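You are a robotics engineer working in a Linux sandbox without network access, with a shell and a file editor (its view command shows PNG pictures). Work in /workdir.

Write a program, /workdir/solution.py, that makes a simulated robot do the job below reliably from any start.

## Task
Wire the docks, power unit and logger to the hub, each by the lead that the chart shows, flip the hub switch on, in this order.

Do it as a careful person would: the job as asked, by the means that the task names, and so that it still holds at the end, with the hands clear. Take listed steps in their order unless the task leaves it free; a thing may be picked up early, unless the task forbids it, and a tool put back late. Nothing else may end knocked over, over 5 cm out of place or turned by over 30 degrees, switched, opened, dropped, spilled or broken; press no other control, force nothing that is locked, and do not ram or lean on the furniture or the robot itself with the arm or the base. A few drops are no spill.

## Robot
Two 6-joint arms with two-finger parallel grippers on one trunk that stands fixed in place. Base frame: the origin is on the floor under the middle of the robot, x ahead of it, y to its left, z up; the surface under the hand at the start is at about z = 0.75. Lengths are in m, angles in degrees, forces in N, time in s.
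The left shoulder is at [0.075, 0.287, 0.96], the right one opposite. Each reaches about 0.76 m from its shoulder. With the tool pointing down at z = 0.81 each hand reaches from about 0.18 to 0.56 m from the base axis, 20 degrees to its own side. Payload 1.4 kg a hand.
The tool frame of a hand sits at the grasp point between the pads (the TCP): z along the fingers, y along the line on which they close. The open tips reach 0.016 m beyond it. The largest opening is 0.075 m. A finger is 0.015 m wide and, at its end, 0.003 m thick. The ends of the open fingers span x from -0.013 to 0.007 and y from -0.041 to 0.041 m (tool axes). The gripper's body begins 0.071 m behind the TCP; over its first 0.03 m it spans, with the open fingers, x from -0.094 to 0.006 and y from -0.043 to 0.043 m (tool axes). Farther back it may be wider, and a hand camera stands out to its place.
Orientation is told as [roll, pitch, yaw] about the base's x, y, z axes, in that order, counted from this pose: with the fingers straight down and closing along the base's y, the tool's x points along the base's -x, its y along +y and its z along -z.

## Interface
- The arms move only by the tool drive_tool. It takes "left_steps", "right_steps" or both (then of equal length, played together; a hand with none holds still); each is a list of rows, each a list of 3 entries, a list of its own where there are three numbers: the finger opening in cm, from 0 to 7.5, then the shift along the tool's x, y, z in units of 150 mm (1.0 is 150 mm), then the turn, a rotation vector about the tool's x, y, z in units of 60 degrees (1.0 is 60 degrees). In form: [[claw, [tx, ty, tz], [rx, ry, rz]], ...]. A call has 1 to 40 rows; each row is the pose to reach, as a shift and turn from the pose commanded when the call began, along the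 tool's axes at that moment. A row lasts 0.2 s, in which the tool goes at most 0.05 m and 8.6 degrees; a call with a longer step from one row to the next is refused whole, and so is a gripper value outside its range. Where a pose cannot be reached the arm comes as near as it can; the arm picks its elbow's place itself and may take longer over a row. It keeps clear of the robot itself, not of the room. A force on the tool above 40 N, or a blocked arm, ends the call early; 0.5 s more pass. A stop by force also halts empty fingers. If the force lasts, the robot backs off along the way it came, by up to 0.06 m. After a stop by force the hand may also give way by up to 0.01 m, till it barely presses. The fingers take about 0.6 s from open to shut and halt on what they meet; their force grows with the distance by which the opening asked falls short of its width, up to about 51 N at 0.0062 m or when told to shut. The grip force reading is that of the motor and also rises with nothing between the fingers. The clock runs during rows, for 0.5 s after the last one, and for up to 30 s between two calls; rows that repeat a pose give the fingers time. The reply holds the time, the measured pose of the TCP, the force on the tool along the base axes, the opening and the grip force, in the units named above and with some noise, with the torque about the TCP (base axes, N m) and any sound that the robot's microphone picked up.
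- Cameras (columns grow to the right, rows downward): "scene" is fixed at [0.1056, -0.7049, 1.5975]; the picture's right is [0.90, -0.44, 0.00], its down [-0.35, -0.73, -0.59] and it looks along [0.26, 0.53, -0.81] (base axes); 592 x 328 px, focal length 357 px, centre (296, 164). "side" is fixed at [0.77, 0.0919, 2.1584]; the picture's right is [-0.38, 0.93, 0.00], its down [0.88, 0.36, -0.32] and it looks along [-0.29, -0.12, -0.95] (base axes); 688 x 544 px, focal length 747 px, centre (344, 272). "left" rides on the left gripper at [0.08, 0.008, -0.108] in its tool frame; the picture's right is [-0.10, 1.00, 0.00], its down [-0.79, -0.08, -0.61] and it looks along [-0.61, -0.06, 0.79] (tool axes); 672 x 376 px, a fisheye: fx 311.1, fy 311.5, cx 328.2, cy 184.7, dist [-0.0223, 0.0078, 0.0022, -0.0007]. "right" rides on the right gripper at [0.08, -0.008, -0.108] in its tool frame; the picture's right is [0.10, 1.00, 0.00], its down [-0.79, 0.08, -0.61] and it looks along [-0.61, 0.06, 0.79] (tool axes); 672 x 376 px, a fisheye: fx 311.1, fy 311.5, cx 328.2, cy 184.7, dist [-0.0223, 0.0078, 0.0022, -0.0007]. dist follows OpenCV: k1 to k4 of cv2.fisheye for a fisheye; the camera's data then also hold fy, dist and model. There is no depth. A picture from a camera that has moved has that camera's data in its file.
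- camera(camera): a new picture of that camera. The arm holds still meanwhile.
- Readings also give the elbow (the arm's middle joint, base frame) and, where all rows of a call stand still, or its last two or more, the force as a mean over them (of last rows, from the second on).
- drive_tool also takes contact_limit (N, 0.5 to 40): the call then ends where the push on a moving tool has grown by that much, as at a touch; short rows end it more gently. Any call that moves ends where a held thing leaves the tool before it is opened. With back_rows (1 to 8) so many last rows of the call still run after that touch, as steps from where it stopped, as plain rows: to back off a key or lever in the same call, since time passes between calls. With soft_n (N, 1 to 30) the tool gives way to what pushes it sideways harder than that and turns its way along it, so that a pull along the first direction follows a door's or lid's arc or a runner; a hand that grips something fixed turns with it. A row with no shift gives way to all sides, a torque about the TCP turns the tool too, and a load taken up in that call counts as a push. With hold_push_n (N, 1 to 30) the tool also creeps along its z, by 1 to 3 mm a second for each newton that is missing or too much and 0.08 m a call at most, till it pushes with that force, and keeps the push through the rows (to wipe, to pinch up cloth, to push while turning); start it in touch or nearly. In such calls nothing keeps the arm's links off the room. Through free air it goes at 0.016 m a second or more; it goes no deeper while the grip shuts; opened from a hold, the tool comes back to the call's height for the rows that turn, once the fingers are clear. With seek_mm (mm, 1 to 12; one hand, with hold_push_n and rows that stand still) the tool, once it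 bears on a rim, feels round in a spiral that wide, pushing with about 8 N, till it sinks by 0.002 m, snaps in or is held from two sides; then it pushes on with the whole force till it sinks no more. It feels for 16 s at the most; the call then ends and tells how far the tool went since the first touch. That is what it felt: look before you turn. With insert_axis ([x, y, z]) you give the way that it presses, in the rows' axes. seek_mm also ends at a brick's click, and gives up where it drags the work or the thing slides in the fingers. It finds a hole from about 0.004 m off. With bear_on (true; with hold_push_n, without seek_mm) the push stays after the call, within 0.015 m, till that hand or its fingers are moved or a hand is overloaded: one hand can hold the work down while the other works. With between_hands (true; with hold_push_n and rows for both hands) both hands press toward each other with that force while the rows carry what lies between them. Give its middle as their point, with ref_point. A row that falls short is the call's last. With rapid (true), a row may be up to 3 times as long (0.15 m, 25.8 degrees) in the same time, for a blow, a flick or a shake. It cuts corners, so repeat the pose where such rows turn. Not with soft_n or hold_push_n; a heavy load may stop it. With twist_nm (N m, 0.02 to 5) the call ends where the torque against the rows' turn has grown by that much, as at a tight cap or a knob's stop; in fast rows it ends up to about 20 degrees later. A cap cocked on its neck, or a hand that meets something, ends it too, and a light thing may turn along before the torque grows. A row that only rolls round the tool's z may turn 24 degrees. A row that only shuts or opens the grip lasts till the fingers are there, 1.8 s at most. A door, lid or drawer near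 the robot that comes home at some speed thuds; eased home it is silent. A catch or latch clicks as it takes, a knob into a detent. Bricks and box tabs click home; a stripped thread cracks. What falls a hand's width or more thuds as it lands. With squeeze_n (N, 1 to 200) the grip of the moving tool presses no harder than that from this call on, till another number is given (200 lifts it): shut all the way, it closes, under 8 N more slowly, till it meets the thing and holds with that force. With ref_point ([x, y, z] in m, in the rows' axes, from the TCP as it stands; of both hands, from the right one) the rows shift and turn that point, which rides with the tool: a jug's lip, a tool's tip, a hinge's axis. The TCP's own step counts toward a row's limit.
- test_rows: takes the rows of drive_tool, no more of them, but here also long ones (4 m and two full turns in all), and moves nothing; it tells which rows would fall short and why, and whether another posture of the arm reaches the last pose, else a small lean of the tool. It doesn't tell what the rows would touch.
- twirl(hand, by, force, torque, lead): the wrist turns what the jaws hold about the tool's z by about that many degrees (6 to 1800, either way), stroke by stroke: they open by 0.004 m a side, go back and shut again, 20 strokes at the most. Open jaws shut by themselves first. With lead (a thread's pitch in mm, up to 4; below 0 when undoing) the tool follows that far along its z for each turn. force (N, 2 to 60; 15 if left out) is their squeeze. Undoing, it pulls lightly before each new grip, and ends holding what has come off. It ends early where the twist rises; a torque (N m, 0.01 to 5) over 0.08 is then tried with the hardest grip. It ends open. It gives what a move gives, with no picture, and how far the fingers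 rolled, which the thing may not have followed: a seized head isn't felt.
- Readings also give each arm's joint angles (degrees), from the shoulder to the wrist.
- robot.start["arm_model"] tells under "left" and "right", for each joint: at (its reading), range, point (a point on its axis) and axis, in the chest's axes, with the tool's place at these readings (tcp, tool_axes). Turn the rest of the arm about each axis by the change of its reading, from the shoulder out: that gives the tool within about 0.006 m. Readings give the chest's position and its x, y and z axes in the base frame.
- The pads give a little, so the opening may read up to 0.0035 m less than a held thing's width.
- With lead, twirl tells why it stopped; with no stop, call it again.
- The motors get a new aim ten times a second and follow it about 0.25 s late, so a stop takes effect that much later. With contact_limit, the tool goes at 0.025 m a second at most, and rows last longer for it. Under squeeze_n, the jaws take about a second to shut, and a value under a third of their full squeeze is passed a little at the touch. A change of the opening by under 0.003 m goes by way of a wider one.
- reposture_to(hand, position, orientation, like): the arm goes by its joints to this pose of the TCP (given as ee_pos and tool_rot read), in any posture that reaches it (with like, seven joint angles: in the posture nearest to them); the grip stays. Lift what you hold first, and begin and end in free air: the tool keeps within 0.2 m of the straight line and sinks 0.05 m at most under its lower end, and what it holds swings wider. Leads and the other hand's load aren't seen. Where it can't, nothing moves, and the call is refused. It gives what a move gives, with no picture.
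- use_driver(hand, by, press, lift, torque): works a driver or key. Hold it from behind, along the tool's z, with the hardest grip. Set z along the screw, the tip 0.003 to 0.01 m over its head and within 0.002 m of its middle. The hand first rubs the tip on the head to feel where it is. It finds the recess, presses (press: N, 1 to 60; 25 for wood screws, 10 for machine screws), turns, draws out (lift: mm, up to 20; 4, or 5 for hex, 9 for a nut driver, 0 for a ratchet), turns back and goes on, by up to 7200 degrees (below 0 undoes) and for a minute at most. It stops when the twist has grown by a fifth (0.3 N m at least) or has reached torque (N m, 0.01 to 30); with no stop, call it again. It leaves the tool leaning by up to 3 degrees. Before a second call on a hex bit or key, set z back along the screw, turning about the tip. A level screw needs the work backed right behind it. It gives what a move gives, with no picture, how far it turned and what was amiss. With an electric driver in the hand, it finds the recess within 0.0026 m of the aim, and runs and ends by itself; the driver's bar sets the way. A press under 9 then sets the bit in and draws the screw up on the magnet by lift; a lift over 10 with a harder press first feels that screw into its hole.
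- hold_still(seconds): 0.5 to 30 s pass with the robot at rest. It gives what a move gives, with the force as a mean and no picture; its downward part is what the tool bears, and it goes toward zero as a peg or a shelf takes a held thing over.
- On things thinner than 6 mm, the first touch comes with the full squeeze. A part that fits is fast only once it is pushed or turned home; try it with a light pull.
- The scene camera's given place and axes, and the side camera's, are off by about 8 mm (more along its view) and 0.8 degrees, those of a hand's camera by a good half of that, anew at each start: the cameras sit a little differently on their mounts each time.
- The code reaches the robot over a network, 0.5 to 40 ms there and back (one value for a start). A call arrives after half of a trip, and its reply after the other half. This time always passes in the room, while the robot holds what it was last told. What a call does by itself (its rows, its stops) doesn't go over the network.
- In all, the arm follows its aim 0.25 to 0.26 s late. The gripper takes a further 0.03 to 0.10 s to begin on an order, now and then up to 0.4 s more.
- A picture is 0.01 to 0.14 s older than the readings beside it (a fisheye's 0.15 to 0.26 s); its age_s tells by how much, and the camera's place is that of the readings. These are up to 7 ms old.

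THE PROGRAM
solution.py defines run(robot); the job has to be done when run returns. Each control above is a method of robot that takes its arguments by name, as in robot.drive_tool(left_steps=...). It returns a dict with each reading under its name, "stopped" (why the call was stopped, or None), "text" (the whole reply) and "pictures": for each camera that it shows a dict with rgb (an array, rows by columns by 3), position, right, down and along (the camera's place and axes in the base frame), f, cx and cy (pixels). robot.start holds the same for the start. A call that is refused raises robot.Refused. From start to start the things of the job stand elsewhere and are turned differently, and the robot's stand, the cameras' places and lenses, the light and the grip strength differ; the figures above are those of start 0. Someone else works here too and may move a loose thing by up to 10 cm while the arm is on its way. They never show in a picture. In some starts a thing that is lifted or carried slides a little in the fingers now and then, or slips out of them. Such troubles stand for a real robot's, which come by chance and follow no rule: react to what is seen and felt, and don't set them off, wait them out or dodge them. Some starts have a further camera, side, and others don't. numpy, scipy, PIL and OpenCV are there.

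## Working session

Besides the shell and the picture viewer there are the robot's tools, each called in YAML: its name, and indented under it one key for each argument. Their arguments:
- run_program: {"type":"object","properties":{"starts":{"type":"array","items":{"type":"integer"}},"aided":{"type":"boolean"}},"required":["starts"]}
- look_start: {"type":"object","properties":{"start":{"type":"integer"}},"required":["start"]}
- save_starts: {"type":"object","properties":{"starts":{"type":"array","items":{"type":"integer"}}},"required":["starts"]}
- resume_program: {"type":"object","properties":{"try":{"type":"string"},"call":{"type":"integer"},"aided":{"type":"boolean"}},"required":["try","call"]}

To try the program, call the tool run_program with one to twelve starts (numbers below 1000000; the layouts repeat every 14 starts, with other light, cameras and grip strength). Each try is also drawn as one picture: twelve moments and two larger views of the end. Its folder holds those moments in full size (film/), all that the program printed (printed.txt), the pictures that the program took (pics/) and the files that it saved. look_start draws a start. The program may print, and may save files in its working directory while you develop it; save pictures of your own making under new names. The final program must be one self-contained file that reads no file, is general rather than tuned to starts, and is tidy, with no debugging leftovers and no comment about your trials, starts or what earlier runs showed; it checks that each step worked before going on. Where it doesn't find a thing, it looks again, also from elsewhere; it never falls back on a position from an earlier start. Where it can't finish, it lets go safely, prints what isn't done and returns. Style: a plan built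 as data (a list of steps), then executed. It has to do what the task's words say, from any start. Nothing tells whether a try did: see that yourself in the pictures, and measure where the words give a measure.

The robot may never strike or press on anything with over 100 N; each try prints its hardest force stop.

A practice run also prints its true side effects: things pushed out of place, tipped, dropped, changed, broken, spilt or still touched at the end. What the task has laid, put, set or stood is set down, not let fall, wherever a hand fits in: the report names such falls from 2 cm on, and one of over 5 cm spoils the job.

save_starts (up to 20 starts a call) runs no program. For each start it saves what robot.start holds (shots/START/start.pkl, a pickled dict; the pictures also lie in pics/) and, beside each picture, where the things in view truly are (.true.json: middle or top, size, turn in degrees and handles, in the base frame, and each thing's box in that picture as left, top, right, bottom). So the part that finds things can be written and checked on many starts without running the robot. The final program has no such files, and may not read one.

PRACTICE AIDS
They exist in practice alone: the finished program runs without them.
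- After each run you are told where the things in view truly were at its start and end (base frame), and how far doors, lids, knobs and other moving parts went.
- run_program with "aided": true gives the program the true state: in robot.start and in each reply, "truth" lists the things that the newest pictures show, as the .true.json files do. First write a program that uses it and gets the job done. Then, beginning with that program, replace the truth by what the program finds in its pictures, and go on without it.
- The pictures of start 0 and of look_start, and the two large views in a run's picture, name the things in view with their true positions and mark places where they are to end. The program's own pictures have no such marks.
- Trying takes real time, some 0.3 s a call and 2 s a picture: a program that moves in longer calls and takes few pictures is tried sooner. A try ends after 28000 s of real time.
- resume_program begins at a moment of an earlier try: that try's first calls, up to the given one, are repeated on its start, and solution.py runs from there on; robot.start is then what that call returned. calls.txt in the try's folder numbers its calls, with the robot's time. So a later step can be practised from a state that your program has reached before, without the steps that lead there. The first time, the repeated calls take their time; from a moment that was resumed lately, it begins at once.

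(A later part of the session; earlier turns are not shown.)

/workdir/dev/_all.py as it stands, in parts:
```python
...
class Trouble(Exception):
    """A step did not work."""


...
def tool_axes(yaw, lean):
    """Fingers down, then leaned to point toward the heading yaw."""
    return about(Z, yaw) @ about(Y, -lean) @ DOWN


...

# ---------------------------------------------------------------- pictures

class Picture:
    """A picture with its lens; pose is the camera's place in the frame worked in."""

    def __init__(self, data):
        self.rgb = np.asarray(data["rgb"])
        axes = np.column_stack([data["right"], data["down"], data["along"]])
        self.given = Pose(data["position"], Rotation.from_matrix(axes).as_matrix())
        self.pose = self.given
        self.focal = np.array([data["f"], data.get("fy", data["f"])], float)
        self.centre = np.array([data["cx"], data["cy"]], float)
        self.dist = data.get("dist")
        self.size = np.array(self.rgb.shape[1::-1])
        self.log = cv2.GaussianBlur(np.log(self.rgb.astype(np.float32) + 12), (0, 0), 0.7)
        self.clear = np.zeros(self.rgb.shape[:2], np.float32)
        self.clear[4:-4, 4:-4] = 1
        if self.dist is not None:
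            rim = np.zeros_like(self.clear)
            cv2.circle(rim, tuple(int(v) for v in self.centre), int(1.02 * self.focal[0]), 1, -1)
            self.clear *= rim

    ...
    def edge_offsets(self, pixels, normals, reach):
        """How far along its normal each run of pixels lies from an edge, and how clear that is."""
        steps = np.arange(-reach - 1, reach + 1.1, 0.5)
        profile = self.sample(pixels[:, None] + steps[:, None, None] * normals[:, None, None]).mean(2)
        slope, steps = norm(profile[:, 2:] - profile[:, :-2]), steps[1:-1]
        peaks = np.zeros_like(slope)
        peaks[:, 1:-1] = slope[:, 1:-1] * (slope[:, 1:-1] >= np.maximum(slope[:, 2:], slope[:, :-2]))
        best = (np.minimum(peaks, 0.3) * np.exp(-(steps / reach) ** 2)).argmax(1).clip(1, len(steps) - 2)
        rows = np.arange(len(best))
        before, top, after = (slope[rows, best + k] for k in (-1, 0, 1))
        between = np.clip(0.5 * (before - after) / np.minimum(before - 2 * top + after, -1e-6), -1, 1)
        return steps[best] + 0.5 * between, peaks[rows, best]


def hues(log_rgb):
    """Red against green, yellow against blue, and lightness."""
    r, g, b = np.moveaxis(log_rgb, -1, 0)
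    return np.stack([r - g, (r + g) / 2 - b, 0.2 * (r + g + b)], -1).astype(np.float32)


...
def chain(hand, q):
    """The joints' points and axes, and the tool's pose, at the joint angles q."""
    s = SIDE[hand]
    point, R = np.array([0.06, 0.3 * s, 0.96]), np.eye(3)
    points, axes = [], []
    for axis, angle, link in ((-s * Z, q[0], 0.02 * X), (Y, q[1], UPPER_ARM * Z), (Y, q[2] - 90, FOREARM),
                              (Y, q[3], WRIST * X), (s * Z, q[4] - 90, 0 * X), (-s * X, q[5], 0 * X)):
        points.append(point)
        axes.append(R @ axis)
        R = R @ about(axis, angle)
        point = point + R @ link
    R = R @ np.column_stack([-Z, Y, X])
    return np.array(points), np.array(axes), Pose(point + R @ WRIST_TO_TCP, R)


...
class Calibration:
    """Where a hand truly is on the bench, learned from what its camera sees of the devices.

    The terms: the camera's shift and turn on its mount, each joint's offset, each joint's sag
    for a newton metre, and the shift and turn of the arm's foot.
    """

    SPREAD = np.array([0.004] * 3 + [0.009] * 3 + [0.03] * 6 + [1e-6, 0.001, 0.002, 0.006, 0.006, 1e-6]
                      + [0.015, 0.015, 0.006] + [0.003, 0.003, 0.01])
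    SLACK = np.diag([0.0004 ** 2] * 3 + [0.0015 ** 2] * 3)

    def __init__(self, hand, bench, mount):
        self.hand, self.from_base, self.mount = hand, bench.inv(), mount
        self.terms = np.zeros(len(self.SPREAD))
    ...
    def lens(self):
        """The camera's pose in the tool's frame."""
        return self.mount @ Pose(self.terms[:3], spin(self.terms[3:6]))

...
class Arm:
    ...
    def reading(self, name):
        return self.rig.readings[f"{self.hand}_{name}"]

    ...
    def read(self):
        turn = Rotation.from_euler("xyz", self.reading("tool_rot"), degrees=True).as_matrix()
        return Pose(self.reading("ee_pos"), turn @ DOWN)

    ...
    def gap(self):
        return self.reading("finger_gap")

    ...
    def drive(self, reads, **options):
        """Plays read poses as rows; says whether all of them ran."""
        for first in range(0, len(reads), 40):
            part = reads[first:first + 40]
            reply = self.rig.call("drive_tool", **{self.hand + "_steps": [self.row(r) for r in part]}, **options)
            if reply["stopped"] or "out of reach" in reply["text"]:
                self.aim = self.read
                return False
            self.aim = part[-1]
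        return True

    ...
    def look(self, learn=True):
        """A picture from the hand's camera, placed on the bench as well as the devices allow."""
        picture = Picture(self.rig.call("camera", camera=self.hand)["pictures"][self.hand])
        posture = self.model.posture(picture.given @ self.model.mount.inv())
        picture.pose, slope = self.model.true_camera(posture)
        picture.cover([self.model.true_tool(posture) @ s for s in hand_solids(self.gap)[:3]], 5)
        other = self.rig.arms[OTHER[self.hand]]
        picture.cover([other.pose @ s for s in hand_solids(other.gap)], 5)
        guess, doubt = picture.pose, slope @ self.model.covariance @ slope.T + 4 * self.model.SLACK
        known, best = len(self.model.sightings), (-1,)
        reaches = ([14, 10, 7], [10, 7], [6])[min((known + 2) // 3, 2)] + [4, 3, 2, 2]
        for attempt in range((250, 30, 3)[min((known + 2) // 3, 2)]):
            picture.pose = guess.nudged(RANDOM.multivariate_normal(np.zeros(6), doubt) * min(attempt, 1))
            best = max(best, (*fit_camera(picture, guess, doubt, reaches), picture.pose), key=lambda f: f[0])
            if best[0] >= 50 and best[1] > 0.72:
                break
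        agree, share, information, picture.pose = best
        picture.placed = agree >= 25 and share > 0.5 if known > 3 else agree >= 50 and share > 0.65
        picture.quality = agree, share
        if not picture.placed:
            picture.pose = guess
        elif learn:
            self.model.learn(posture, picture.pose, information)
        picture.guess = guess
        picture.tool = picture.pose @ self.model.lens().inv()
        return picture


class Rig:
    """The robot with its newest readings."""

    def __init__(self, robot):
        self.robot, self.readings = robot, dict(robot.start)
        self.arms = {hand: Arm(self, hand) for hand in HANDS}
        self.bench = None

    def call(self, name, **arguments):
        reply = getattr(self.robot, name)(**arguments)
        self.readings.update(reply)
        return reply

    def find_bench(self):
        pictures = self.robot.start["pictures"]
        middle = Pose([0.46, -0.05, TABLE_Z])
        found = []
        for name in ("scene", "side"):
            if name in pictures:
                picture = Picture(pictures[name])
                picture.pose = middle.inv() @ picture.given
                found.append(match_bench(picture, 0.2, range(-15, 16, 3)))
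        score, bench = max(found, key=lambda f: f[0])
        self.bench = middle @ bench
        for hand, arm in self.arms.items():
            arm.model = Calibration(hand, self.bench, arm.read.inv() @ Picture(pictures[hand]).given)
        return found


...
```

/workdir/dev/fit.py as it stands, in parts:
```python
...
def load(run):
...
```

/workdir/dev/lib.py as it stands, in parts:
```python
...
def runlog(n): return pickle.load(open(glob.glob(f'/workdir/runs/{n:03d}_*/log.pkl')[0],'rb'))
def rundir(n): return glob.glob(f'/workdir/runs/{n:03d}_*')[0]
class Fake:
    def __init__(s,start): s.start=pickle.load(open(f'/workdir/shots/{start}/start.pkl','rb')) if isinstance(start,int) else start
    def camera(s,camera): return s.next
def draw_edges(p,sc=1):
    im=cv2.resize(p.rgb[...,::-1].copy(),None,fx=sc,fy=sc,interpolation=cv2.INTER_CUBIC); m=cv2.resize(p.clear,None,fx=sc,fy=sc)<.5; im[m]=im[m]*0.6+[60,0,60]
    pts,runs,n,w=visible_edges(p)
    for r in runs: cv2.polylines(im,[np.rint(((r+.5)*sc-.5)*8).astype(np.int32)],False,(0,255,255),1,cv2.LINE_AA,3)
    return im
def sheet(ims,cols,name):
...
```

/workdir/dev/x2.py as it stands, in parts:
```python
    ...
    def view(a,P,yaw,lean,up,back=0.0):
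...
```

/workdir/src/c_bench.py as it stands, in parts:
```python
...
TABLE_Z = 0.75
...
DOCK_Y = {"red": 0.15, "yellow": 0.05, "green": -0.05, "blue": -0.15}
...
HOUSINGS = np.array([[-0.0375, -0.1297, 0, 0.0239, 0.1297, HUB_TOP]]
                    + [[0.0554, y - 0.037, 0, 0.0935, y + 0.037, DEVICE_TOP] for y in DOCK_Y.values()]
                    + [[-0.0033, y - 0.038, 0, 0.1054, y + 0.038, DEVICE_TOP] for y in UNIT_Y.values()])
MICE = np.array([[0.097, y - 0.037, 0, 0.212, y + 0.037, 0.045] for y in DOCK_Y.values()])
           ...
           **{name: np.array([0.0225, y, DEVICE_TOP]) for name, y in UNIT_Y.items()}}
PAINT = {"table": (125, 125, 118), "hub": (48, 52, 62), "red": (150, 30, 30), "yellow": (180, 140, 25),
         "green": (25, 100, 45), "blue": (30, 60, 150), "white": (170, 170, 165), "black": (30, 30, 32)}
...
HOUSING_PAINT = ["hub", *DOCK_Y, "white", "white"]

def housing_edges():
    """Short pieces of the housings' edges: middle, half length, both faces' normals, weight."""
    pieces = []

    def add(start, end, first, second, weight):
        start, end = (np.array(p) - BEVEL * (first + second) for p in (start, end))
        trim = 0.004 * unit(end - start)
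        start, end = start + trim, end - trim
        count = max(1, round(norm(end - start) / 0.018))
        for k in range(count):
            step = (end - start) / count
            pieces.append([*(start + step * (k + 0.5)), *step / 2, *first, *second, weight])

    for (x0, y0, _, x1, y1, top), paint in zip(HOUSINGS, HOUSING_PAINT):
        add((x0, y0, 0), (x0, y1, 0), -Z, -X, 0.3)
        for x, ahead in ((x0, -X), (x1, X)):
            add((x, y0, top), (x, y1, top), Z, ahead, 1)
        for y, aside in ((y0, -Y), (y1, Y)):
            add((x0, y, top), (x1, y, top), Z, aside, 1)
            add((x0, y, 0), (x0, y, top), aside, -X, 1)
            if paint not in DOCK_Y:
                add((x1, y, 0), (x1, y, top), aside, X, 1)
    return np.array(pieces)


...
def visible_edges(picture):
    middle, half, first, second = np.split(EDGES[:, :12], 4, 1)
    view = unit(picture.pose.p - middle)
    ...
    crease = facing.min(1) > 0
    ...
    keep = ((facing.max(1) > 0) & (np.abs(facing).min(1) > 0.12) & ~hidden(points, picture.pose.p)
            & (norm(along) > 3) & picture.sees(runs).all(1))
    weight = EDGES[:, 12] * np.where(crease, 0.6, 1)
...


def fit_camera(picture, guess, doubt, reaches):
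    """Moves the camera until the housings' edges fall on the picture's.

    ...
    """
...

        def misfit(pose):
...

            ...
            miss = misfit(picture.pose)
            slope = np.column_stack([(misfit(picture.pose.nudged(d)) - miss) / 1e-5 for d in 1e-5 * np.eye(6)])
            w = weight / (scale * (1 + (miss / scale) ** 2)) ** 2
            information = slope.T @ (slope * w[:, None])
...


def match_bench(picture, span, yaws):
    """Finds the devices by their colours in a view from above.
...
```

View /workdir/view/a.png

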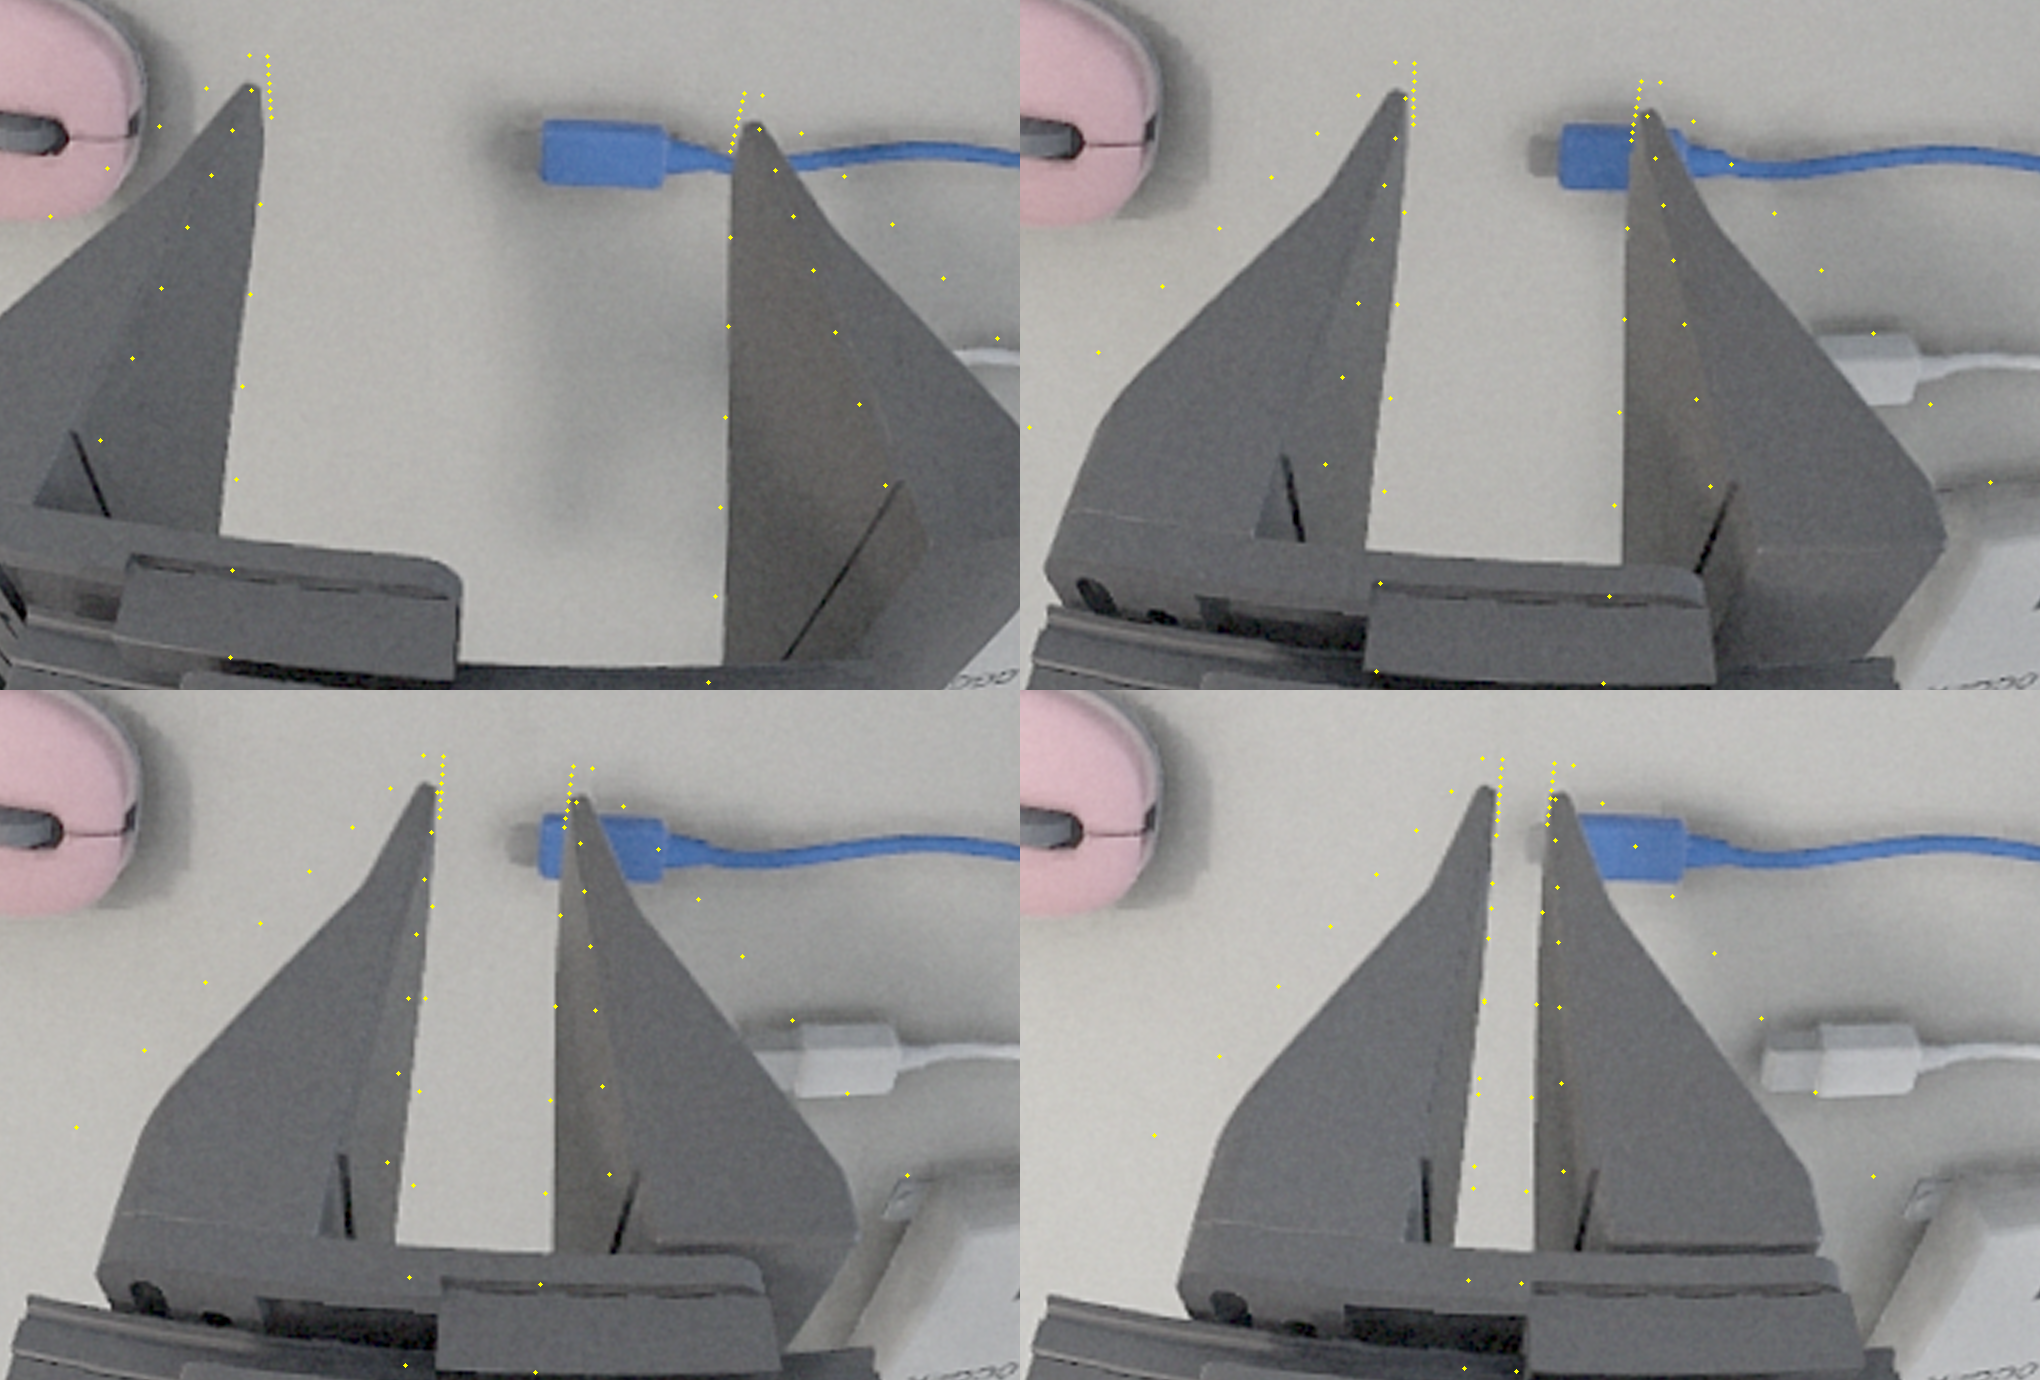

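```bash
cd /workdir; mkdir -p old; cp -r src old/src1
cat > src/a_geom.py <<'EOF'
from functools import lru_cache

import cv2
import numpy as np
from scipy.ndimage import maximum_filter, uniform_filter
from scipy.spatial import ConvexHull
from scipy.spatial.transform import Rotation

X, Y, Z = np.eye(3)
HANDS = ("left", "right")
SIDE = {"left": 1, "right": -1}
OTHER = {"left": "right", "right": "left"}
RANDOM = np.random.default_rng(0)


class Trouble(Exception):
    """A step did not work."""


# ---------------------------------------------------------------- geometry

def norm(v):
    return np.sqrt(np.einsum("...i,...i", v, v))


def dot(a, b):
    return np.einsum("...i,...i", a, b)


def unit(v):
    v = np.asarray(v, float)
    return v / np.maximum(norm(v), 1e-12)[..., None]


def spin(vector):
    """The rotation matrix of one rotation vector, or of many."""
    vector = np.asarray(vector, float)
    if vector.ndim == 1:
        return cv2.Rodrigues(vector)[0]
    return Rotation.from_rotvec(vector.reshape(-1, 3)).as_matrix().reshape(vector.shape + (3,))


def about(axis, degrees):
    return spin(np.radians(degrees)[..., None] * axis)


def rotvec(matrix):
    return Rotation.from_matrix(matrix).as_rotvec()


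def degrees_between(a, b):
    return np.degrees(np.arccos(np.clip(dot(unit(a), unit(b)), -1, 1)))


class Pose:
    """A rigid placement, or a list of them: origin p, and the axes as the columns of R."""

    def __init__(self, p=(0, 0, 0), R=np.eye(3)):
        p, R = np.asarray(p, float), np.asarray(R, float)
        shape = np.broadcast_shapes(p.shape[:-1], R.shape[:-2])
        self.p, self.R = np.broadcast_to(p, shape + (3,)), np.broadcast_to(R, shape + (3, 3))
        self.x, self.y, self.z = (self.R[..., k] for k in range(3))

    @staticmethod
    def from_axes(p, x, z):
        z = unit(z)
        x = unit(x - dot(x, z)[..., None] * z)
        return Pose(p, np.stack([x, np.cross(z, x), z], -1))

    @staticmethod
    def join(poses):
        return Pose(np.concatenate([a.p.reshape(-1, 3) for a in poses]),
                    np.concatenate([a.R.reshape(-1, 3, 3) for a in poses]))

    def __getitem__(self, index):
        return Pose(self.p[index], self.R[index])

    def __len__(self):
        return len(self.p)

    def __matmul__(self, other):
        if isinstance(other, Pose):
            return Pose(self.p + (self.R @ other.p[..., None])[..., 0], self.R @ other.R)
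        other = np.asarray(other, float)
        return other @ self.R.swapaxes(-1, -2) + (self.p if other.ndim == 1 else self.p[..., None, :])

    def inv(self):
        back = self.R.swapaxes(-1, -2)
        return Pose(-(back @ self.p[..., None])[..., 0], back)

    def shifted(self, offset):
        return Pose(self.p + offset, self.R)

    def nudged(self, twist):
        return Pose(self.p + twist[..., :3], spin(twist[..., 3:]) @ self.R)

    def minus(self, other):
        return np.concatenate([self.p - other.p, rotvec(self.R @ other.R.swapaxes(-1, -2))], -1)


DOWN = np.diag([-1.0, 1.0, -1.0])


def tool_axes(yaw, lean):
    """Fingers down, then leaned to point toward the heading yaw."""
    return about(Z, yaw) @ about(Y, -lean) @ DOWN


def box_corners(low, high):
    return np.array([[x, y, z] for x in (low[0], high[0]) for y in (low[1], high[1])
                     for z in (low[2], high[2])], float)


class Solid:
    """A convex body: its faces as planes, and points along its edges."""

    def __init__(self, corners, spacing=0.02):
        hull = ConvexHull(corners)
        self.planes = np.unique(hull.equations.round(6), axis=0)
        ends = {tuple(sorted(face[[k, k - 1]])) for face in hull.simplices for k in range(3)}
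        runs = [np.linspace(a, b, int(norm(a - b) / spacing) + 2) for a, b in hull.points[list(ends)]]
        self.points = np.unique(np.concatenate(runs).round(5), axis=0)

    def distance(self, points):
        return (points @ self.planes[:, :3].T + self.planes[:, 3]).max(-1)

    def hit(self, origin, rays, margin=0.0):
        """How far each ray runs before it enters the body."""
        slope = rays @ self.planes[:, :3].T.astype(rays.dtype) + 1e-9
        reach = (margin - self.planes[:, :3] @ origin - self.planes[:, 3]).astype(rays.dtype) / slope
        enter, leave = np.where(slope < 0, reach, -9).max(-1), np.where(slope > 0, reach, 9).min(-1)
        return np.where((leave > enter) & (enter > 0), enter, 9)


def box_distance(points, boxes):
    """From each point to the nearest of these upright boxes, each given by two corners."""
    nearest = np.full(points.shape[:-1], 9.0)
    for box in boxes:
        out = np.maximum(box[:3] - points, points - box[3:])
        nearest = np.minimum(nearest, norm(np.maximum(out, 0)) + np.minimum(out.max(-1), 0))
    return nearest


EOF
cat > src/b_picture.py <<'EOF'
# ---------------------------------------------------------------- pictures

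PAINT = {"table": (125, 125, 118), "red": (150, 30, 30), "yellow": (180, 140, 25), "green": (25, 100, 45),
         "blue": (30, 60, 150), "white": (170, 170, 165), "black": (44, 46, 54)}


def hues(log_rgb):
    """Red against green, yellow against blue, and lightness."""
    r, g, b = np.moveaxis(log_rgb, -1, 0)
    return np.stack([r - g, (r + g) / 2 - b, 0.2 * (r + g + b)], -1).astype(np.float32)


TINT = {name: hues(np.log(np.array(rgb) + 12.0) - np.log(np.array(PAINT["table"]) + 12.0))
        for name, rgb in PAINT.items()}


class Picture:
    """A picture with its lens; pose is the camera's place in the frame worked in."""

    def __init__(self, data):
        self.rgb = np.asarray(data["rgb"])
        axes = np.column_stack([data["right"], data["down"], data["along"]])
        self.given = self.pose = Pose(data["position"], Rotation.from_matrix(axes).as_matrix())
        self.focal = np.array([data["f"], data.get("fy", data["f"])], float)
        self.centre = np.array([data["cx"], data["cy"]], float)
        self.dist = data.get("dist")
        self.log = cv2.GaussianBlur(np.log(self.rgb.astype(np.float32) + 12), (0, 0), 0.7)
        height, width = self.rgb.shape[:2]
        grid = np.stack(np.meshgrid(np.arange(0, width, 2), np.arange(0, height, 2)), -1)
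        self.rays = (self.ray(grid) @ self.pose.R).astype(np.float32)
        inside = ((grid > 2) & (grid < [width - 4, height - 4])).all(-1) & (self.rays[..., 2] > 0.53)
        self.depth = np.where(inside, 9, 0).astype(np.float32)
        self.behind = {colour: ~inside for colour in PAINT}
        self.likeness = lru_cache(None)(self.colour_likeness)
        self.tool = None

    def bend(self, angle):
        a2, k = angle * angle, self.dist
        return 1 + a2 * (k[0] + a2 * (k[1] + a2 * (k[2] + a2 * k[3])))

    def project(self, points, pose=None):
        pose = self.pose if pose is None else pose
        d = (np.asarray(points) - pose.p) @ pose.R
        if self.dist is None:
            return self.centre + self.focal * d[..., :2] / np.maximum(d[..., 2:], 1e-3)
        radius = np.maximum(norm(d[..., :2]), 1e-9)
        angle = np.arctan2(radius, d[..., 2])
        scale = angle * self.bend(np.minimum(angle, 1.4)) / radius
        return self.centre + self.focal * d[..., :2] * scale[..., None]

    def ray(self, pixels):
        m = (np.asarray(pixels, float) - self.centre) / self.focal
        if self.dist is None:
            return unit(np.concatenate([m, np.ones_like(m[..., :1])], -1)) @ self.pose.R.T
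        bent = angle = np.maximum(norm(m), 1e-9)[..., None]
        for _ in range(4):
            angle = bent / self.bend(angle)
        return np.concatenate([m / bent * np.sin(angle), np.cos(angle)], -1) @ self.pose.R.T

    def sample(self, pixels, image=None):
        image = self.log if image is None else image
        flat = pixels.reshape(-1, 2).astype(np.float32)
        grid = np.pad(flat, ((0, -len(flat) % 256), (0, 0))).reshape(-1, 256, 2)
        out = cv2.remap(image, grid, None, cv2.INTER_LINEAR, borderMode=cv2.BORDER_REPLICATE)
        return out.reshape((-1,) + image.shape[2:])[:len(flat)].reshape(pixels.shape[:-1] + image.shape[2:])

    def sees(self, pixels, distance=5.0):
        """Whether the view through these pixels is free for that distance."""
        column, row = np.moveaxis(np.rint(pixels / 2).astype(int), -1, 0)
        return self.depth[row.clip(0, len(self.depth) - 1), column.clip(0, self.depth.shape[1] - 1)] > distance

    def cover(self, solid, place, colours, margin=0.0):
        """Notes that a solid of these colours stands in the view."""
        camera = place.inv() @ self.pose
        pixels = self.project(solid.points, camera)
        low = np.clip(pixels.min(0) / 2 - 12, 0, 9999).astype(int)
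        high = np.clip(pixels.max(0) / 2 + 12, 0, 9999).astype(int)
        window = np.s_[low[1]:high[1], low[0]:high[0]]
        depth = solid.hit(camera.p, self.rays[window] @ camera.R.T.astype(np.float32), margin)
        self.depth[window] = np.minimum(self.depth[window], depth)
        for colour in colours:
            self.behind[colour][window] |= depth < 9

    def colour_likeness(self, colour):
        """For each pixel, from 0 to 1: how much it looks like a lead of this colour."""
        tones = hues(self.log)
        rays = self.rays @ self.pose.R.T
        spot = self.pose.p + rays * self.pose.p[2] / np.maximum(-rays[..., 2:], 1e-3)
        free = self.depth > 5
        table = free & (np.abs(spot[..., 0]) < 0.25) & (np.abs(spot[..., 1]) < 0.5)
        level = np.median(tones[::2, ::2][table if table.sum() > 500 else self.depth > 0], 0)
        plain = np.where(free, tones[::2, ::2, 2], level[2])[::2, ::2]
        plain = cv2.medianBlur(np.clip(128 + 150 * (plain - level[2]), 0, 255).astype(np.uint8), 23)
        light = tones[..., 2] - level[2] - (cv2.resize(plain, tones.shape[1::-1]) - 128.0) / 150
        chroma = tones[..., :2] - level[:2]
        if colour == "black":
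            like = -light / 0.3 - 0.4 - 3 * np.maximum(norm(chroma) - 0.25, 0)
        elif colour == "white":
            like = light / 0.12 - 0.1 - 5 * np.maximum(norm(chroma) - 0.15, 0)
        else:
            tint = TINT[colour][:2] / norm(TINT[colour][:2]) ** 2
            like = 2 * chroma @ tint - 2.5 * np.abs(chroma @ [tint[1], -tint[0]]) - 0.15
        return np.clip(like, 0, 1).astype(np.float32)

    def edge_offsets(self, pixels, normals, reach):
        """How far along its normal each run of pixels lies from an edge, and how clear that is."""
        steps = np.arange(-reach - 1, reach + 1.1, 0.5)
        profile = self.sample(pixels[:, None] + steps[:, None, None] * normals[:, None, None]).mean(2)
        slope, steps = norm(profile[:, 2:] - profile[:, :-2]), steps[1:-1]
        peaks = np.zeros_like(slope)
        peaks[:, 1:-1] = slope[:, 1:-1] * (slope[:, 1:-1] >= np.maximum(slope[:, 2:], slope[:, :-2]))
        best = (np.minimum(peaks, 0.3) * np.exp(-(steps / reach) ** 2)).argmax(1).clip(1, len(steps) - 2)
        rows = np.arange(len(best))
        before, top, after = (slope[rows, best + k] for k in (-1, 0, 1))
        between = np.clip(0.5 * (before - after) / np.minimum(before - 2 * top + after, -1e-6), -1, 1)
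        return steps[best] + 0.5 * between, peaks[rows, best]


EOF
python3 - <<'EOF'
s=open('/workdir/src/c_bench.py').read()
a=s.index('PAINT = {'); b=s.index('def housing_edges')
s=s[:a]+'''HOUSING_PAINT = ["black", *DOCK_Y, "white", "white"]
KNOB = np.array([-0.018, -0.122, 0, 0.012, -0.108, 0.041])
CHART = np.array([0.21, -0.22, 0, 0.4, 0.22, 0.3])
FIXTURES = np.vstack([HOUSINGS, MICE, KNOB, CHART])
FIXTURE_PAINT = ([[paint] for paint in HOUSING_PAINT] + [[paint, "white", "black"] for paint in DOCK_Y]
                 + [["red", "yellow"], list(PAINT)])
FIXTURE_SOLIDS = [Solid(box_corners(box[:3], box[3:])) for box in FIXTURES]


'''+s[b:]
s=s.replace("picture.sees(runs).all(1))","picture.sees(runs, norm(points - picture.pose.p)[:, None]).all(1))")
s=s.replace("""            slope = np.column_stack([(misfit(picture.pose.nudged(d)) - miss) / 1e-5 for d in 1e-5 * np.eye(6)])
""","""            moved = picture.pose.nudged(1e-5 * np.eye(6)).inv() @ points
            slope = (dot(picture.project(moved, Pose()) - found, normals) - miss).T / 1e-5
""")
open('/workdir/src/c_bench.py','w').write(s)
EOF
cat > src/d_arm.py <<'EOF'
# ---------------------------------------------------------------- the arms

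JOINT_LOW = np.array([-148, -88, 2, -88, 20, -118.0])
JOINT_HIGH = np.array([173, 118, 175, 88, 160, 118.0])
STIFFNESS = np.array([80, 80, 80, 11, 10, 10.0])
SHOULDER = {hand: np.array([0.06, 0.3 * SIDE[hand], 0.96]) for hand in HANDS}
UPPER_ARM, FOREARM, WRIST = 0.264, np.array([0.245, 0, 0.06]), 0.074
WRIST_TO_TCP = np.array([0.044, 0, 0.1663])
LINK_MASS = np.array([1.5, 1.0, 0.47, 0.4, 0.75])
LENS = np.array([0.08, 0, -0.108])
OPEN = 0.075


def chain(hand, q):
    """The joints' points and axes, and the tool's pose, at the joint angles q."""
    s, q = SIDE[hand], np.moveaxis(q, -1, 0)
    frame, points, axes = Pose(np.broadcast_to(SHOULDER[hand], q.shape[1:] + (3,))), [], []
    for axis, angle, link in ((-s * Z, q[0], 0.02 * X), (Y, q[1], UPPER_ARM * Z), (Y, q[2] - 90, FOREARM),
                              (Y, q[3], WRIST * X), (s * Z, q[4] - 90, 0 * X), (-s * X, q[5], 0 * X)):
        points.append(frame.p)
        axes.append(frame.R @ axis)
        turn = frame.R @ about(axis, angle)
        frame = Pose(frame.p + turn @ link, turn)
    turn = frame.R @ np.column_stack([-Z, Y, X])
    return np.stack(points, -2), np.stack(axes, -2), Pose(frame.p + turn @ WRIST_TO_TCP, turn)


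def joints_for(hand, tool):
    """The joint angles for a tool pose, and the length by which the arm could reach farther."""
    s = SIDE[hand]
    x, y, z = np.moveaxis(tool @ -WRIST_TO_TCP - SHOULDER[hand], -1, 0)
    heading = np.arctan2(y, x)
    R = spin(-heading[..., None] * Z) @ tool.R
    swing, pitch = np.arcsin(np.clip(R[..., 1, 2], -1, 1)), np.arctan2(-R[..., 2, 2], R[..., 0, 2])
    out, up = np.hypot(x, y) - 0.02 - WRIST * np.cos(pitch), z + WRIST * np.sin(pitch)
    a, b, span = UPPER_ARM, norm(FOREARM), np.hypot(out, up)
    elbow = np.arccos(np.clip((span ** 2 - a * a - b * b) / (2 * a * b), -1, 1))
    upper = np.arctan2(up, out) + np.arctan2(b * np.sin(elbow), a + b * np.cos(elbow))
    fore = upper - elbow - np.arctan2(FOREARM[2], FOREARM[0])
    rolled = spin(-swing[..., None] * Z) @ spin(-pitch[..., None] * Y) @ R
    roll = np.arctan2(rolled[..., 1, 0], -rolled[..., 2, 0])
    q = np.stack([-s * heading, np.pi / 2 - upper, upper - fore, pitch + fore, np.pi / 2 + s * swing, -s * roll], -1)
    return np.degrees(q), a + b - span


def gravity_torques(points, axes, tool):
    centres = np.stack([points[..., 1:3, :].mean(-2), points[..., 2:4, :].mean(-2), points[..., 4, :],
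                        points[..., 4, :], tool @ [-0.04, 0, -0.11]], -2)
    moments = np.cross(centres[..., None, :, :] - points[..., None, :], -9.81 * Z) * LINK_MASS[:, None]
    return (np.triu(np.ones((6, 5)), -1) * dot(moments, axes[..., None, :])).sum(-1)


class Calibration:
    """Where a hand truly is on the bench, learned from what its camera sees of the devices.

    The terms: the camera's shift and turn on its mount, each joint's offset, each joint's sag
    for a newton metre, and the shift and turn of the arm's foot.
    """

    SPREAD = np.array([0.004] * 3 + [0.009] * 3 + [0.03] * 6 + [1e-6, 0.001, 0.002, 0.006, 0.006, 1e-6]
                      + [0.015, 0.015, 0.006] + [0.003, 0.003, 0.01])
    SLACK = np.diag([0.0004 ** 2] * 3 + [0.0015 ** 2] * 3)

    def __init__(self, hand, bench, mount):
        self.hand, self.from_base, self.mount = hand, bench.inv(), mount
        self.terms = np.zeros(len(self.SPREAD))
        self.covariance = np.diag(self.SPREAD ** 2)
        self.sightings = []

    def foot(self):
        """The base frame as this arm has it, on the bench."""
        root, turn = self.from_base @ SHOULDER[self.hand], spin(self.terms[21:])
        return Pose(root - turn @ root + self.terms[18:21], turn) @ self.from_base

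    def lens(self):
        """The camera's pose in the tool's frame."""
        return self.mount @ Pose(self.terms[:3], spin(self.terms[3:6]))

    def misreading(self, q):
        return np.degrees(self.terms[6:12] + self.terms[12:18] * gravity_torques(*chain(self.hand, q)))

    def tool(self, q):
        """The true pose at the joint readings q."""
        return self.foot() @ chain(self.hand, q + self.misreading(q))[2]

    def joints(self, tool):
        """The joint readings at a true pose."""
        q = joints_for(self.hand, self.foot().inv() @ tool)[0]
        return q - self.misreading(q)

    def room(self, tool):
        """Degrees left to the nearest limit of a joint, or of the reach."""
        q, spare = joints_for(self.hand, self.foot().inv() @ tool)
        q = q - np.degrees(self.terms[6:12])
        return np.minimum(np.minimum(q - JOINT_LOW, JOINT_HIGH - q).min(-1), 700 * spare)

    def camera(self, q):
        """The camera's true pose, and how it changes with the terms."""
        points, axes, tool = chain(self.hand, q)
        torques = gravity_torques(points, axes, tool)[..., None, :]
        camera, foot = self.tool(q) @ self.lens(), self.foot()
        points, axes = foot @ points, axes @ foot.R.T
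        levers = camera.p[..., None, :] - points
        slope = np.zeros(q.shape + self.terms.shape)
        slope[..., :3, :3] = slope[..., 3:, 3:6] = camera.R
        slope[..., 6:12] = np.concatenate([np.cross(axes, levers), axes], -1).swapaxes(-1, -2)
        slope[..., 12:18] = slope[..., 6:12] * torques
        slope[..., 18:] = np.eye(6)
        slope[..., :3, 21:] = np.cross(np.eye(3), levers[..., :1, :]).swapaxes(-1, -2)
        return camera, slope

    def learn(self, q, camera, information):
        doubt = np.linalg.inv(0.5 * information + np.eye(6)) + self.SLACK
        self.sightings.append((q, camera, np.linalg.inv(doubt)))
        postures, cameras, weights = zip(*self.sightings)
        postures, cameras, weights = np.array(postures), Pose.join(cameras), np.array(weights)
        for _ in range(3):
            model, slope = self.camera(postures)
            miss = model.minus(cameras)
            surprise = np.einsum("ni,nij,nj->n", miss, weights, miss) * (len(postures) > 4)
            weighted = slope.swapaxes(1, 2) @ weights / (1 + surprise / 30)[:, None, None]
            self.covariance = np.linalg.inv((weighted @ slope).sum(0) + np.diag(self.SPREAD ** -2.0))
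            pull = np.einsum("nij,nj->i", weighted, miss) + self.terms / self.SPREAD ** 2
            self.terms = self.terms - self.covariance @ pull


class Hand:
    """A hand's shape in its tool frame at one opening: fingers, body, motor and camera."""

    END = ((0.007, 0.016, 0.003), (-0.007, 0.016, 0.003), (-0.013, 0.013, 0.003))
    SEEN_END = ((0.002, 0.0155, 0.002), (-0.006, 0.0155, 0.002))
    KINK = ((0.006, -0.01, 0.006), (-0.028, -0.01, 0.005))
    ROOT = ((0.007, -0.058, 0.028), (-0.07, -0.058, 0.02))

    def __init__(self, gap):
        def fingers(profile, spacing):
            return [Solid([[x, s * (gap / 2 + y), z] for x, z, thick in profile for y in (0, thick)], spacing)
                    for s in (1, -1)]

        camera = np.vstack([box_corners(LENS - [0.008, 0.018, 0.026], LENS + [0.02, 0.018, 0.006]),
                            box_corners((-0.012, -0.004, -0.124), (-0.01, 0.004, -0.114))])
        rest = fingers(self.KINK + self.ROOT, 0.025) + [
            Solid(box_corners((-0.097, -0.046, -0.1), (0.008, 0.046, -0.058)), 0.035),
            Solid(box_corners((-0.075, -0.032, -0.2), (-0.012, 0.032, -0.1)), 0.05), Solid(camera, 0.04)]
        self.solids = fingers(self.END + self.KINK, 0.01) + rest
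        self.seen = fingers(self.SEEN_END + self.KINK, 0.01) + rest
        self.points = np.concatenate([solid.points for solid in self.solids])

    def distance(self, points):
        return np.min([solid.distance(points) for solid in self.solids], 0)


@lru_cache(None)
def hand_of_millimetres(gap):
    return Hand(gap / 1000)


def hand_shape(gap):
    return hand_of_millimetres(round(1000 * gap))


class Arm:
    """One arm. Poses are true ones on the bench; aim is the commanded pose as the robot reads it."""

    def __init__(self, rig, hand):
        self.rig, self.hand = rig, hand
        self.aim, self.opening = self.read, self.gap
        self.model = None

    def reading(self, name):
        return self.rig.readings[f"{self.hand}_{name}"]

    @property
    def read(self):
        turn = Rotation.from_euler("xyz", self.reading("tool_rot"), degrees=True).as_matrix()
        return Pose(self.reading("ee_pos"), turn @ DOWN)

    @property
    def gap(self):
        return self.reading("finger_gap")

    @property
    def q(self):
        return joints_for(self.hand, self.read)[0]

    @property
    def aim_q(self):
        return joints_for(self.hand, self.aim)[0]

    @property
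    def pose(self):
        return self.model.tool(self.q)

    @property
    def other(self):
        return self.rig.arms[OTHER[self.hand]]

    def drive(self, postures, step=0.04, **options):
        """Goes through these joint postures, each in one row or more; returns what the robot said."""
        rows, last = [], self.aim_q
        for q in postures:
            path = chain(self.hand, np.linspace(last, q, 9))[2]
            change = path[1:].minus(path[:-1])
            count = int(8 * max(norm(change[:, :3]).max() / step, np.degrees(norm(change[:, 3:]).max()) / 8)) + 1
            rows += list(np.linspace(last, q, count + 1)[1:])
            last = q
        said = ""
        for first in range(0, len(rows), 40):
            reads = chain(self.hand, np.array(rows[first:first + 40]))[2]
            steps = self.aim.inv() @ reads
            steps = [[100 * self.opening, list(p / 0.15), list(turn / 60)]
                     for p, turn in zip(steps.p, np.degrees(rotvec(steps.R)))]
            reply = self.rig.call("drive_tool", **{self.hand + "_steps": steps}, **options)
            said += reply["text"]
            if reply["stopped"] or "out of reach" in reply["text"]:
                self.aim = self.read
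                raise Trouble(f"the {self.hand} arm did not get there: {reply['stopped'] or 'out of reach'}")
            self.aim = reads[-1]
        return said

    @staticmethod
    def shaken(q):
        """Postures that die away round q, so that the joints' friction lets them come to rest there."""
        return [q + size * np.array([1, 1, 1, 2, 2, 2]) for size in (0.5, -0.4, 0.3, -0.2, 0.1, 0)]

    def line(self, end, spacing=0.015):
        start = self.model.tool(self.aim_q)
        change = end.minus(start)
        shares = np.linspace(0, 1, int(norm(change[:3]) / spacing) + 2)[1:, None]
        return list(self.model.joints(start.nudged(shares * change)))

    def slide(self, tool, step=0.02):
        """Goes straight to a pose."""
        return self.drive(self.line(tool, step), 1.1 * step)

    def settle(self, tool, within=0.0015, tries=3):
        """Comes to rest at a pose near by, making up for the joints' sag and friction."""
        goal = q = self.model.joints(tool)
        for _ in range(tries):
            self.drive(self.line(self.model.tool(q)) + self.shaken(q), 0.02)
            if norm(self.pose.p - tool.p) < within:
                break
            q = q + 0.8 * (goal - self.q)

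    def pressing(self, tool, point, force):
        """The postures to command so that a point of the tool presses with this force."""
        q = self.model.joints(tool)
        points, axes, _ = chain(self.hand, q)
        foot = self.model.foot()
        levers = (tool @ point)[..., None, :] - foot @ points
        return q + np.degrees(np.cross(axes @ foot.R.T, levers) @ force / STIFFNESS)

    def grip(self, opening):
        self.opening = opening
        self.drive([self.aim_q] * 2)
        return self.gap

    def look(self):
        """A picture from the hand's camera, placed on the bench as well as the devices allow."""
        picture = Picture(self.rig.call("camera", camera=self.hand)["pictures"][self.hand])
        q = joints_for(self.hand, picture.given @ self.model.mount.inv())[0]
        guess, slope = self.model.camera(q)
        picture.pose = guess
        for solid in hand_shape(self.gap).seen[:5]:
            picture.cover(solid, self.model.tool(q), ["black"], 0.001)
        for solid in hand_shape(self.other.gap).seen:
            picture.cover(solid, self.other.pose, ["black"], 0.001)
        doubt = slope @ self.model.covariance @ slope.T + 4 * self.model.SLACK
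        stage = min((len(self.model.sightings) + 2) // 3, 2)
        reaches, best = ([14, 10, 7], [10, 7], [6])[stage] + [4, 3, 2, 2], (-1,)
        for attempt in range((250, 30, 3)[stage]):
            picture.pose = guess.nudged(RANDOM.multivariate_normal(np.zeros(6), doubt) * min(attempt, 1))
            best = max(best, (*fit_camera(picture, guess, doubt, reaches), picture.pose), key=lambda f: f[0])
            if best[0] >= 50 and best[1] > 0.72:
                break
        agree, share, information, picture.pose = best
        picture.quality = agree, round(share, 2)  #D
        picture.guess = guess  #D
        if agree >= (50, 50, 25)[stage] and share > (0.65, 0.62, 0.5)[stage]:
            self.model.learn(q, picture.pose, information)
        else:
            picture.pose = guess
        picture.tool = picture.pose @ self.model.lens().inv()
        for solid, colours in zip(FIXTURE_SOLIDS, FIXTURE_PAINT):
            picture.cover(solid, Pose(), colours, 0.001)
        return picture


class Rig:
    """The robot with its newest readings."""

    def __init__(self, robot):
        self.robot, self.readings = robot, dict(robot.start)
        self.arms = {hand: Arm(self, hand) for hand in HANDS}
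        self.bench = None

    def call(self, name, **arguments):
        try:
            reply = getattr(self.robot, name)(**arguments)
        except self.robot.Refused as refusal:
            raise Trouble(f"{name} was refused: {refusal}")
        self.readings.update(reply)
        return reply

    def find_bench(self):
        pictures = self.robot.start["pictures"]
        middle = Pose([0.46, -0.05, TABLE_Z])
        found = []
        for name in ("scene", "side"):
            if name in pictures:
                picture = Picture(pictures[name])
                picture.pose = middle.inv() @ picture.given
                found.append(match_bench(picture, 0.2, range(-15, 16, 3)))
        score, bench = max(found, key=lambda f: f[0])
        self.bench = middle @ bench
        for hand, arm in self.arms.items():
            arm.model = Calibration(hand, self.bench, arm.read.inv() @ Picture(pictures[hand]).given)


EOF
cat > src/dbg.py <<'EOF'
# ---- development aids
import pickle, os, time
np.set_printoptions(precision=4,suppress=True,linewidth=170)
LOG=[]
_call=Rig.call
def _logged(self,name,**a):
    r=_call(self,name,**a); self.ncalls=getattr(self,'ncalls',0)+1
    LOG.append((name,a,{k:v for k,v in r.items()})); return r
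Rig.call=_logged
def extra(r): return ' | '.join(l for l in r['text'].split('\n') if not l.startswith(('left_','right_','chest','clock')) and 'joints allow' not in l)
def rig_state(rig):
    return (rig.bench.p,rig.bench.R,{h:(a.model.terms,a.model.covariance,[(q,c.p,c.R,w) for q,c,w in a.model.sightings],a.model.mount.p,a.model.mount.R,a.aim.p,a.aim.R,a.opening) for h,a in rig.arms.items()})
def save_state(rig,name): pickle.dump(rig_state(rig),open(name,'wb'))
def load_state(rig,name):
    p,R,d=pickle.load(open(name,'rb')) if isinstance(name,str) else name; rig.bench=Pose(p,R)
    for h,(t,c,s,mp,mR,ap,aR,op) in d.items():
        rig.arms[h].aim=Pose(ap,aR); rig.arms[h].opening=op
        m=rig.arms[h].model=Calibration(h,rig.bench,Pose(mp,mR)); m.terms,m.covariance=t,c
        m.sightings=[(joints_for(h,rig.bench@Pose(q[0],q[1]))[0] if isinstance(q,tuple) else q,Pose(cp,cR),w) for q,cp,cR,w in s]
def mm(v): return np.round(np.asarray(v)*1000,1)
def tw(v): return f'{mm(v[:3])}mm {np.round(np.degrees(v[3:]),2)}deg'
EOF
sed -i 's/m=cv2.resize(p.clear,None,fx=sc,fy=sc)<.5; im\[m\]=im\[m\]\*0.6+\[60,0,60\]/m=cv2.resize(p.depth,im.shape[1::-1],interpolation=0)<5; im[m]=im[m]*0.8+[30,0,30]/' dev/lib.py
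sed -i 's/^class Fake:/class Fake:\n    Refused=KeyError/' dev/lib.py
cat > dev/u9.py <<'EOF'
from lib import *
R=Fake(0); rig=Rig(R); rig.find_bench(); ims=[]
for name,a,r in runlog(6)+runlog(18)+runlog(15)+runlog(12):
    if name=='camera' and a['camera'] in HANDS:
        h=a['camera']; R.next=r; t=time.time(); p=rig.arms[h].look(); print(h,p.quality,tw(p.pose.minus(p.guess)),round(time.time()-t,2)); ims.append(draw_edges(p))
    else: rig.readings.update(r)
for h in HANDS: m=rig.arms[h].model; print(mm(m.terms[:3]),np.degrees(m.terms[3:18]).round(2),mm(m.terms[18:21]))
save_state(rig,'/workdir/dev/state0.pkl')
sheet(ims[-6:],2,'a')
print(len(hand_shape(.02).points))
EOF
cd dev; python3 u9.py
```

```text
left (130, 0.86) [17.8  4.1  0.7]mm [ 2.4   4.28 -1.03]deg 0.97
left (98, 0.76) [ 1.  -2.3  0.5]mm [ 0.22 -0.06  0.01]deg 0.1
left (106, 0.78) [ 3.4 -1.5 -1.6]mm [-0.03  0.26 -0.07]deg 0.1
left (85, 0.75) [ 0.5  1.4 -0.2]mm [ 0.13 -0.1   0.21]deg 0.09
left (86, 0.88) [ 0.3 -0.6 -0.3]mm [-0.05  0.07 -0.  ]deg 0.08
left (74, 0.64) [-0.2 -0.8 -0.7]mm [ 0.04 -0.04 -0.38]deg 0.15
left (107, 0.86) [0.4 0.1 0.2]mm [0.06 0.07 0.08]deg 0.1
right (126, 0.78) [14.4  0.9  6.8]mm [ 0.11 -0.55 -0.95]deg 0.61
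right (96, 0.73) [-2.9 -2.  -1.1]mm [-0.29  0.12  0.12]deg 0.15
right (114, 0.78) [-2.2  0.8 -2.2]mm [ 0.55 -0.58  0.26]deg 0.08
right (74, 0.64) [-1.3  0.2 -0. ]mm [-0.01 -0.24  0.07]deg 0.85
right (78, 0.8) [-1.1  0.9 -0.3]mm [0.09 0.22 0.22]deg 0.08
right (81, 0.64) [-1.4  1.7 -1.2]mm [ 0.06 -0.18 -0.08]deg 0.13
right (76, 0.66) [-0.2  1.1 -1.1]mm [ 0.13 -0.11  0.08]deg 0.14
right (48, 0.45) [0. 0. 0.]mm [0. 0. 0.]deg 0.16
right (87, 0.68) [-0.2  1.   0.9]mm [-0.03 -0.34  0.08]deg 0.12
right (72, 0.71) [-2.1  0.4 -0.7]mm [ 0.04 -0.27  0.13]deg 0.09
right (47, 0.69) [ 1.1 -0.3 -0.9]mm [-0.13  0.07 -0.01]deg 0.13
right (44, 0.59) [-0.6  0.8  0.8]mm [ 0.06 -0.14  0.16]deg 0.13
right (8, 0.31) [0. 0. 0.]mm [0. 0. 0.]deg 0.08
right (35, 0.57) [-0.2  0.1 -0.5]mm [-0.08  0.07  0.13]deg 0.09
right (44, 0.67) [-0.2  0.1  0.4]mm [ 0.03 -0.06  0.06]deg 0.08
right (0, 0.0) [0. 0. 0.]mm [0. 0. 0.]deg 0.04
right (47, 0.8) [ 0.4 -0.  -0.6]mm [-0.08 -0.09 -0.03]deg 0.09
right (84, 0.83) [ 0.6 -0.   0.1]mm [-0.08 -0.13 -0.01]deg 0.06
right (59, 0.8) [-0.4  0.1 -0. ]mm [-0.03 -0.03  0.1 ]deg 0.06
right (52, 0.8) [ 0.   0.1 -0.1]mm [-0.09 -0.03  0.01]deg 0.06
right (48, 0.71) [-0.   0.2 -0. ]mm [-0.09 -0.04  0.01]deg 0.1
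right (51, 0.73) [ 0.1  0.2 -0. ]mm [-0.07 -0.01  0.05]deg 0.07
right (48, 0.69) [ 0.1  0.2 -0. ]mm [-0.07 -0.01  0.03]deg 0.13
right (47, 0.67) [0.1 0.2 0. ]mm [-0.06 -0.02  0.06]deg 0.12
right (58, 0.61) [0.2 0.8 0.5]mm [-0.3  -0.06  0.34]deg 0.14
right (46, 0.69) [ 1.3 -0.2  0.5]mm [ 0.2  -0.14 -0.21]deg 0.12
left (108, 0.69) [0.3 1.3 1. ]mm [0.17 0.03 0.22]deg 0.14
left (15, 0.65) [0. 0. 0.]mm [0. 0. 0.]deg 0.1
right (26, 0.65) [-0.1  0.3 -0.8]mm [ 0.13  0.15 -0.12]deg 0.12
right (13, 0.76) [0. 0. 0.]mm [0. 0. 0.]deg 0.11
right (33, 0.69) [-0.2 -0.2 -0.8]mm [ 0.09  0.24 -0.14]deg 0.11
right (46, 0.73) [-1.   0.2 -0. ]mm [-0.08 -0.03 -0.05]deg 0.13
right (6, 0.2) [0. 0. 0.]mm [0. 0. 0.]deg 0.13
[-0.7 -2.2 -0.3] [ 0.49  0.05  0.2  -0.01  0.86  0.07  3.38 -0.67 -0.9   0.    0.01 -0.03  0.08  0.02  0.  ] [26.3 -3.1  2.3]
[ 6.9  3.5 -1.6] [ 0.39  0.58  0.11  0.44  1.87 -1.77 -1.74  1.    1.35  0.   -0.    0.03 -0.04 -0.04  0.  ] [  2.3 -14.    6.7]
273
```

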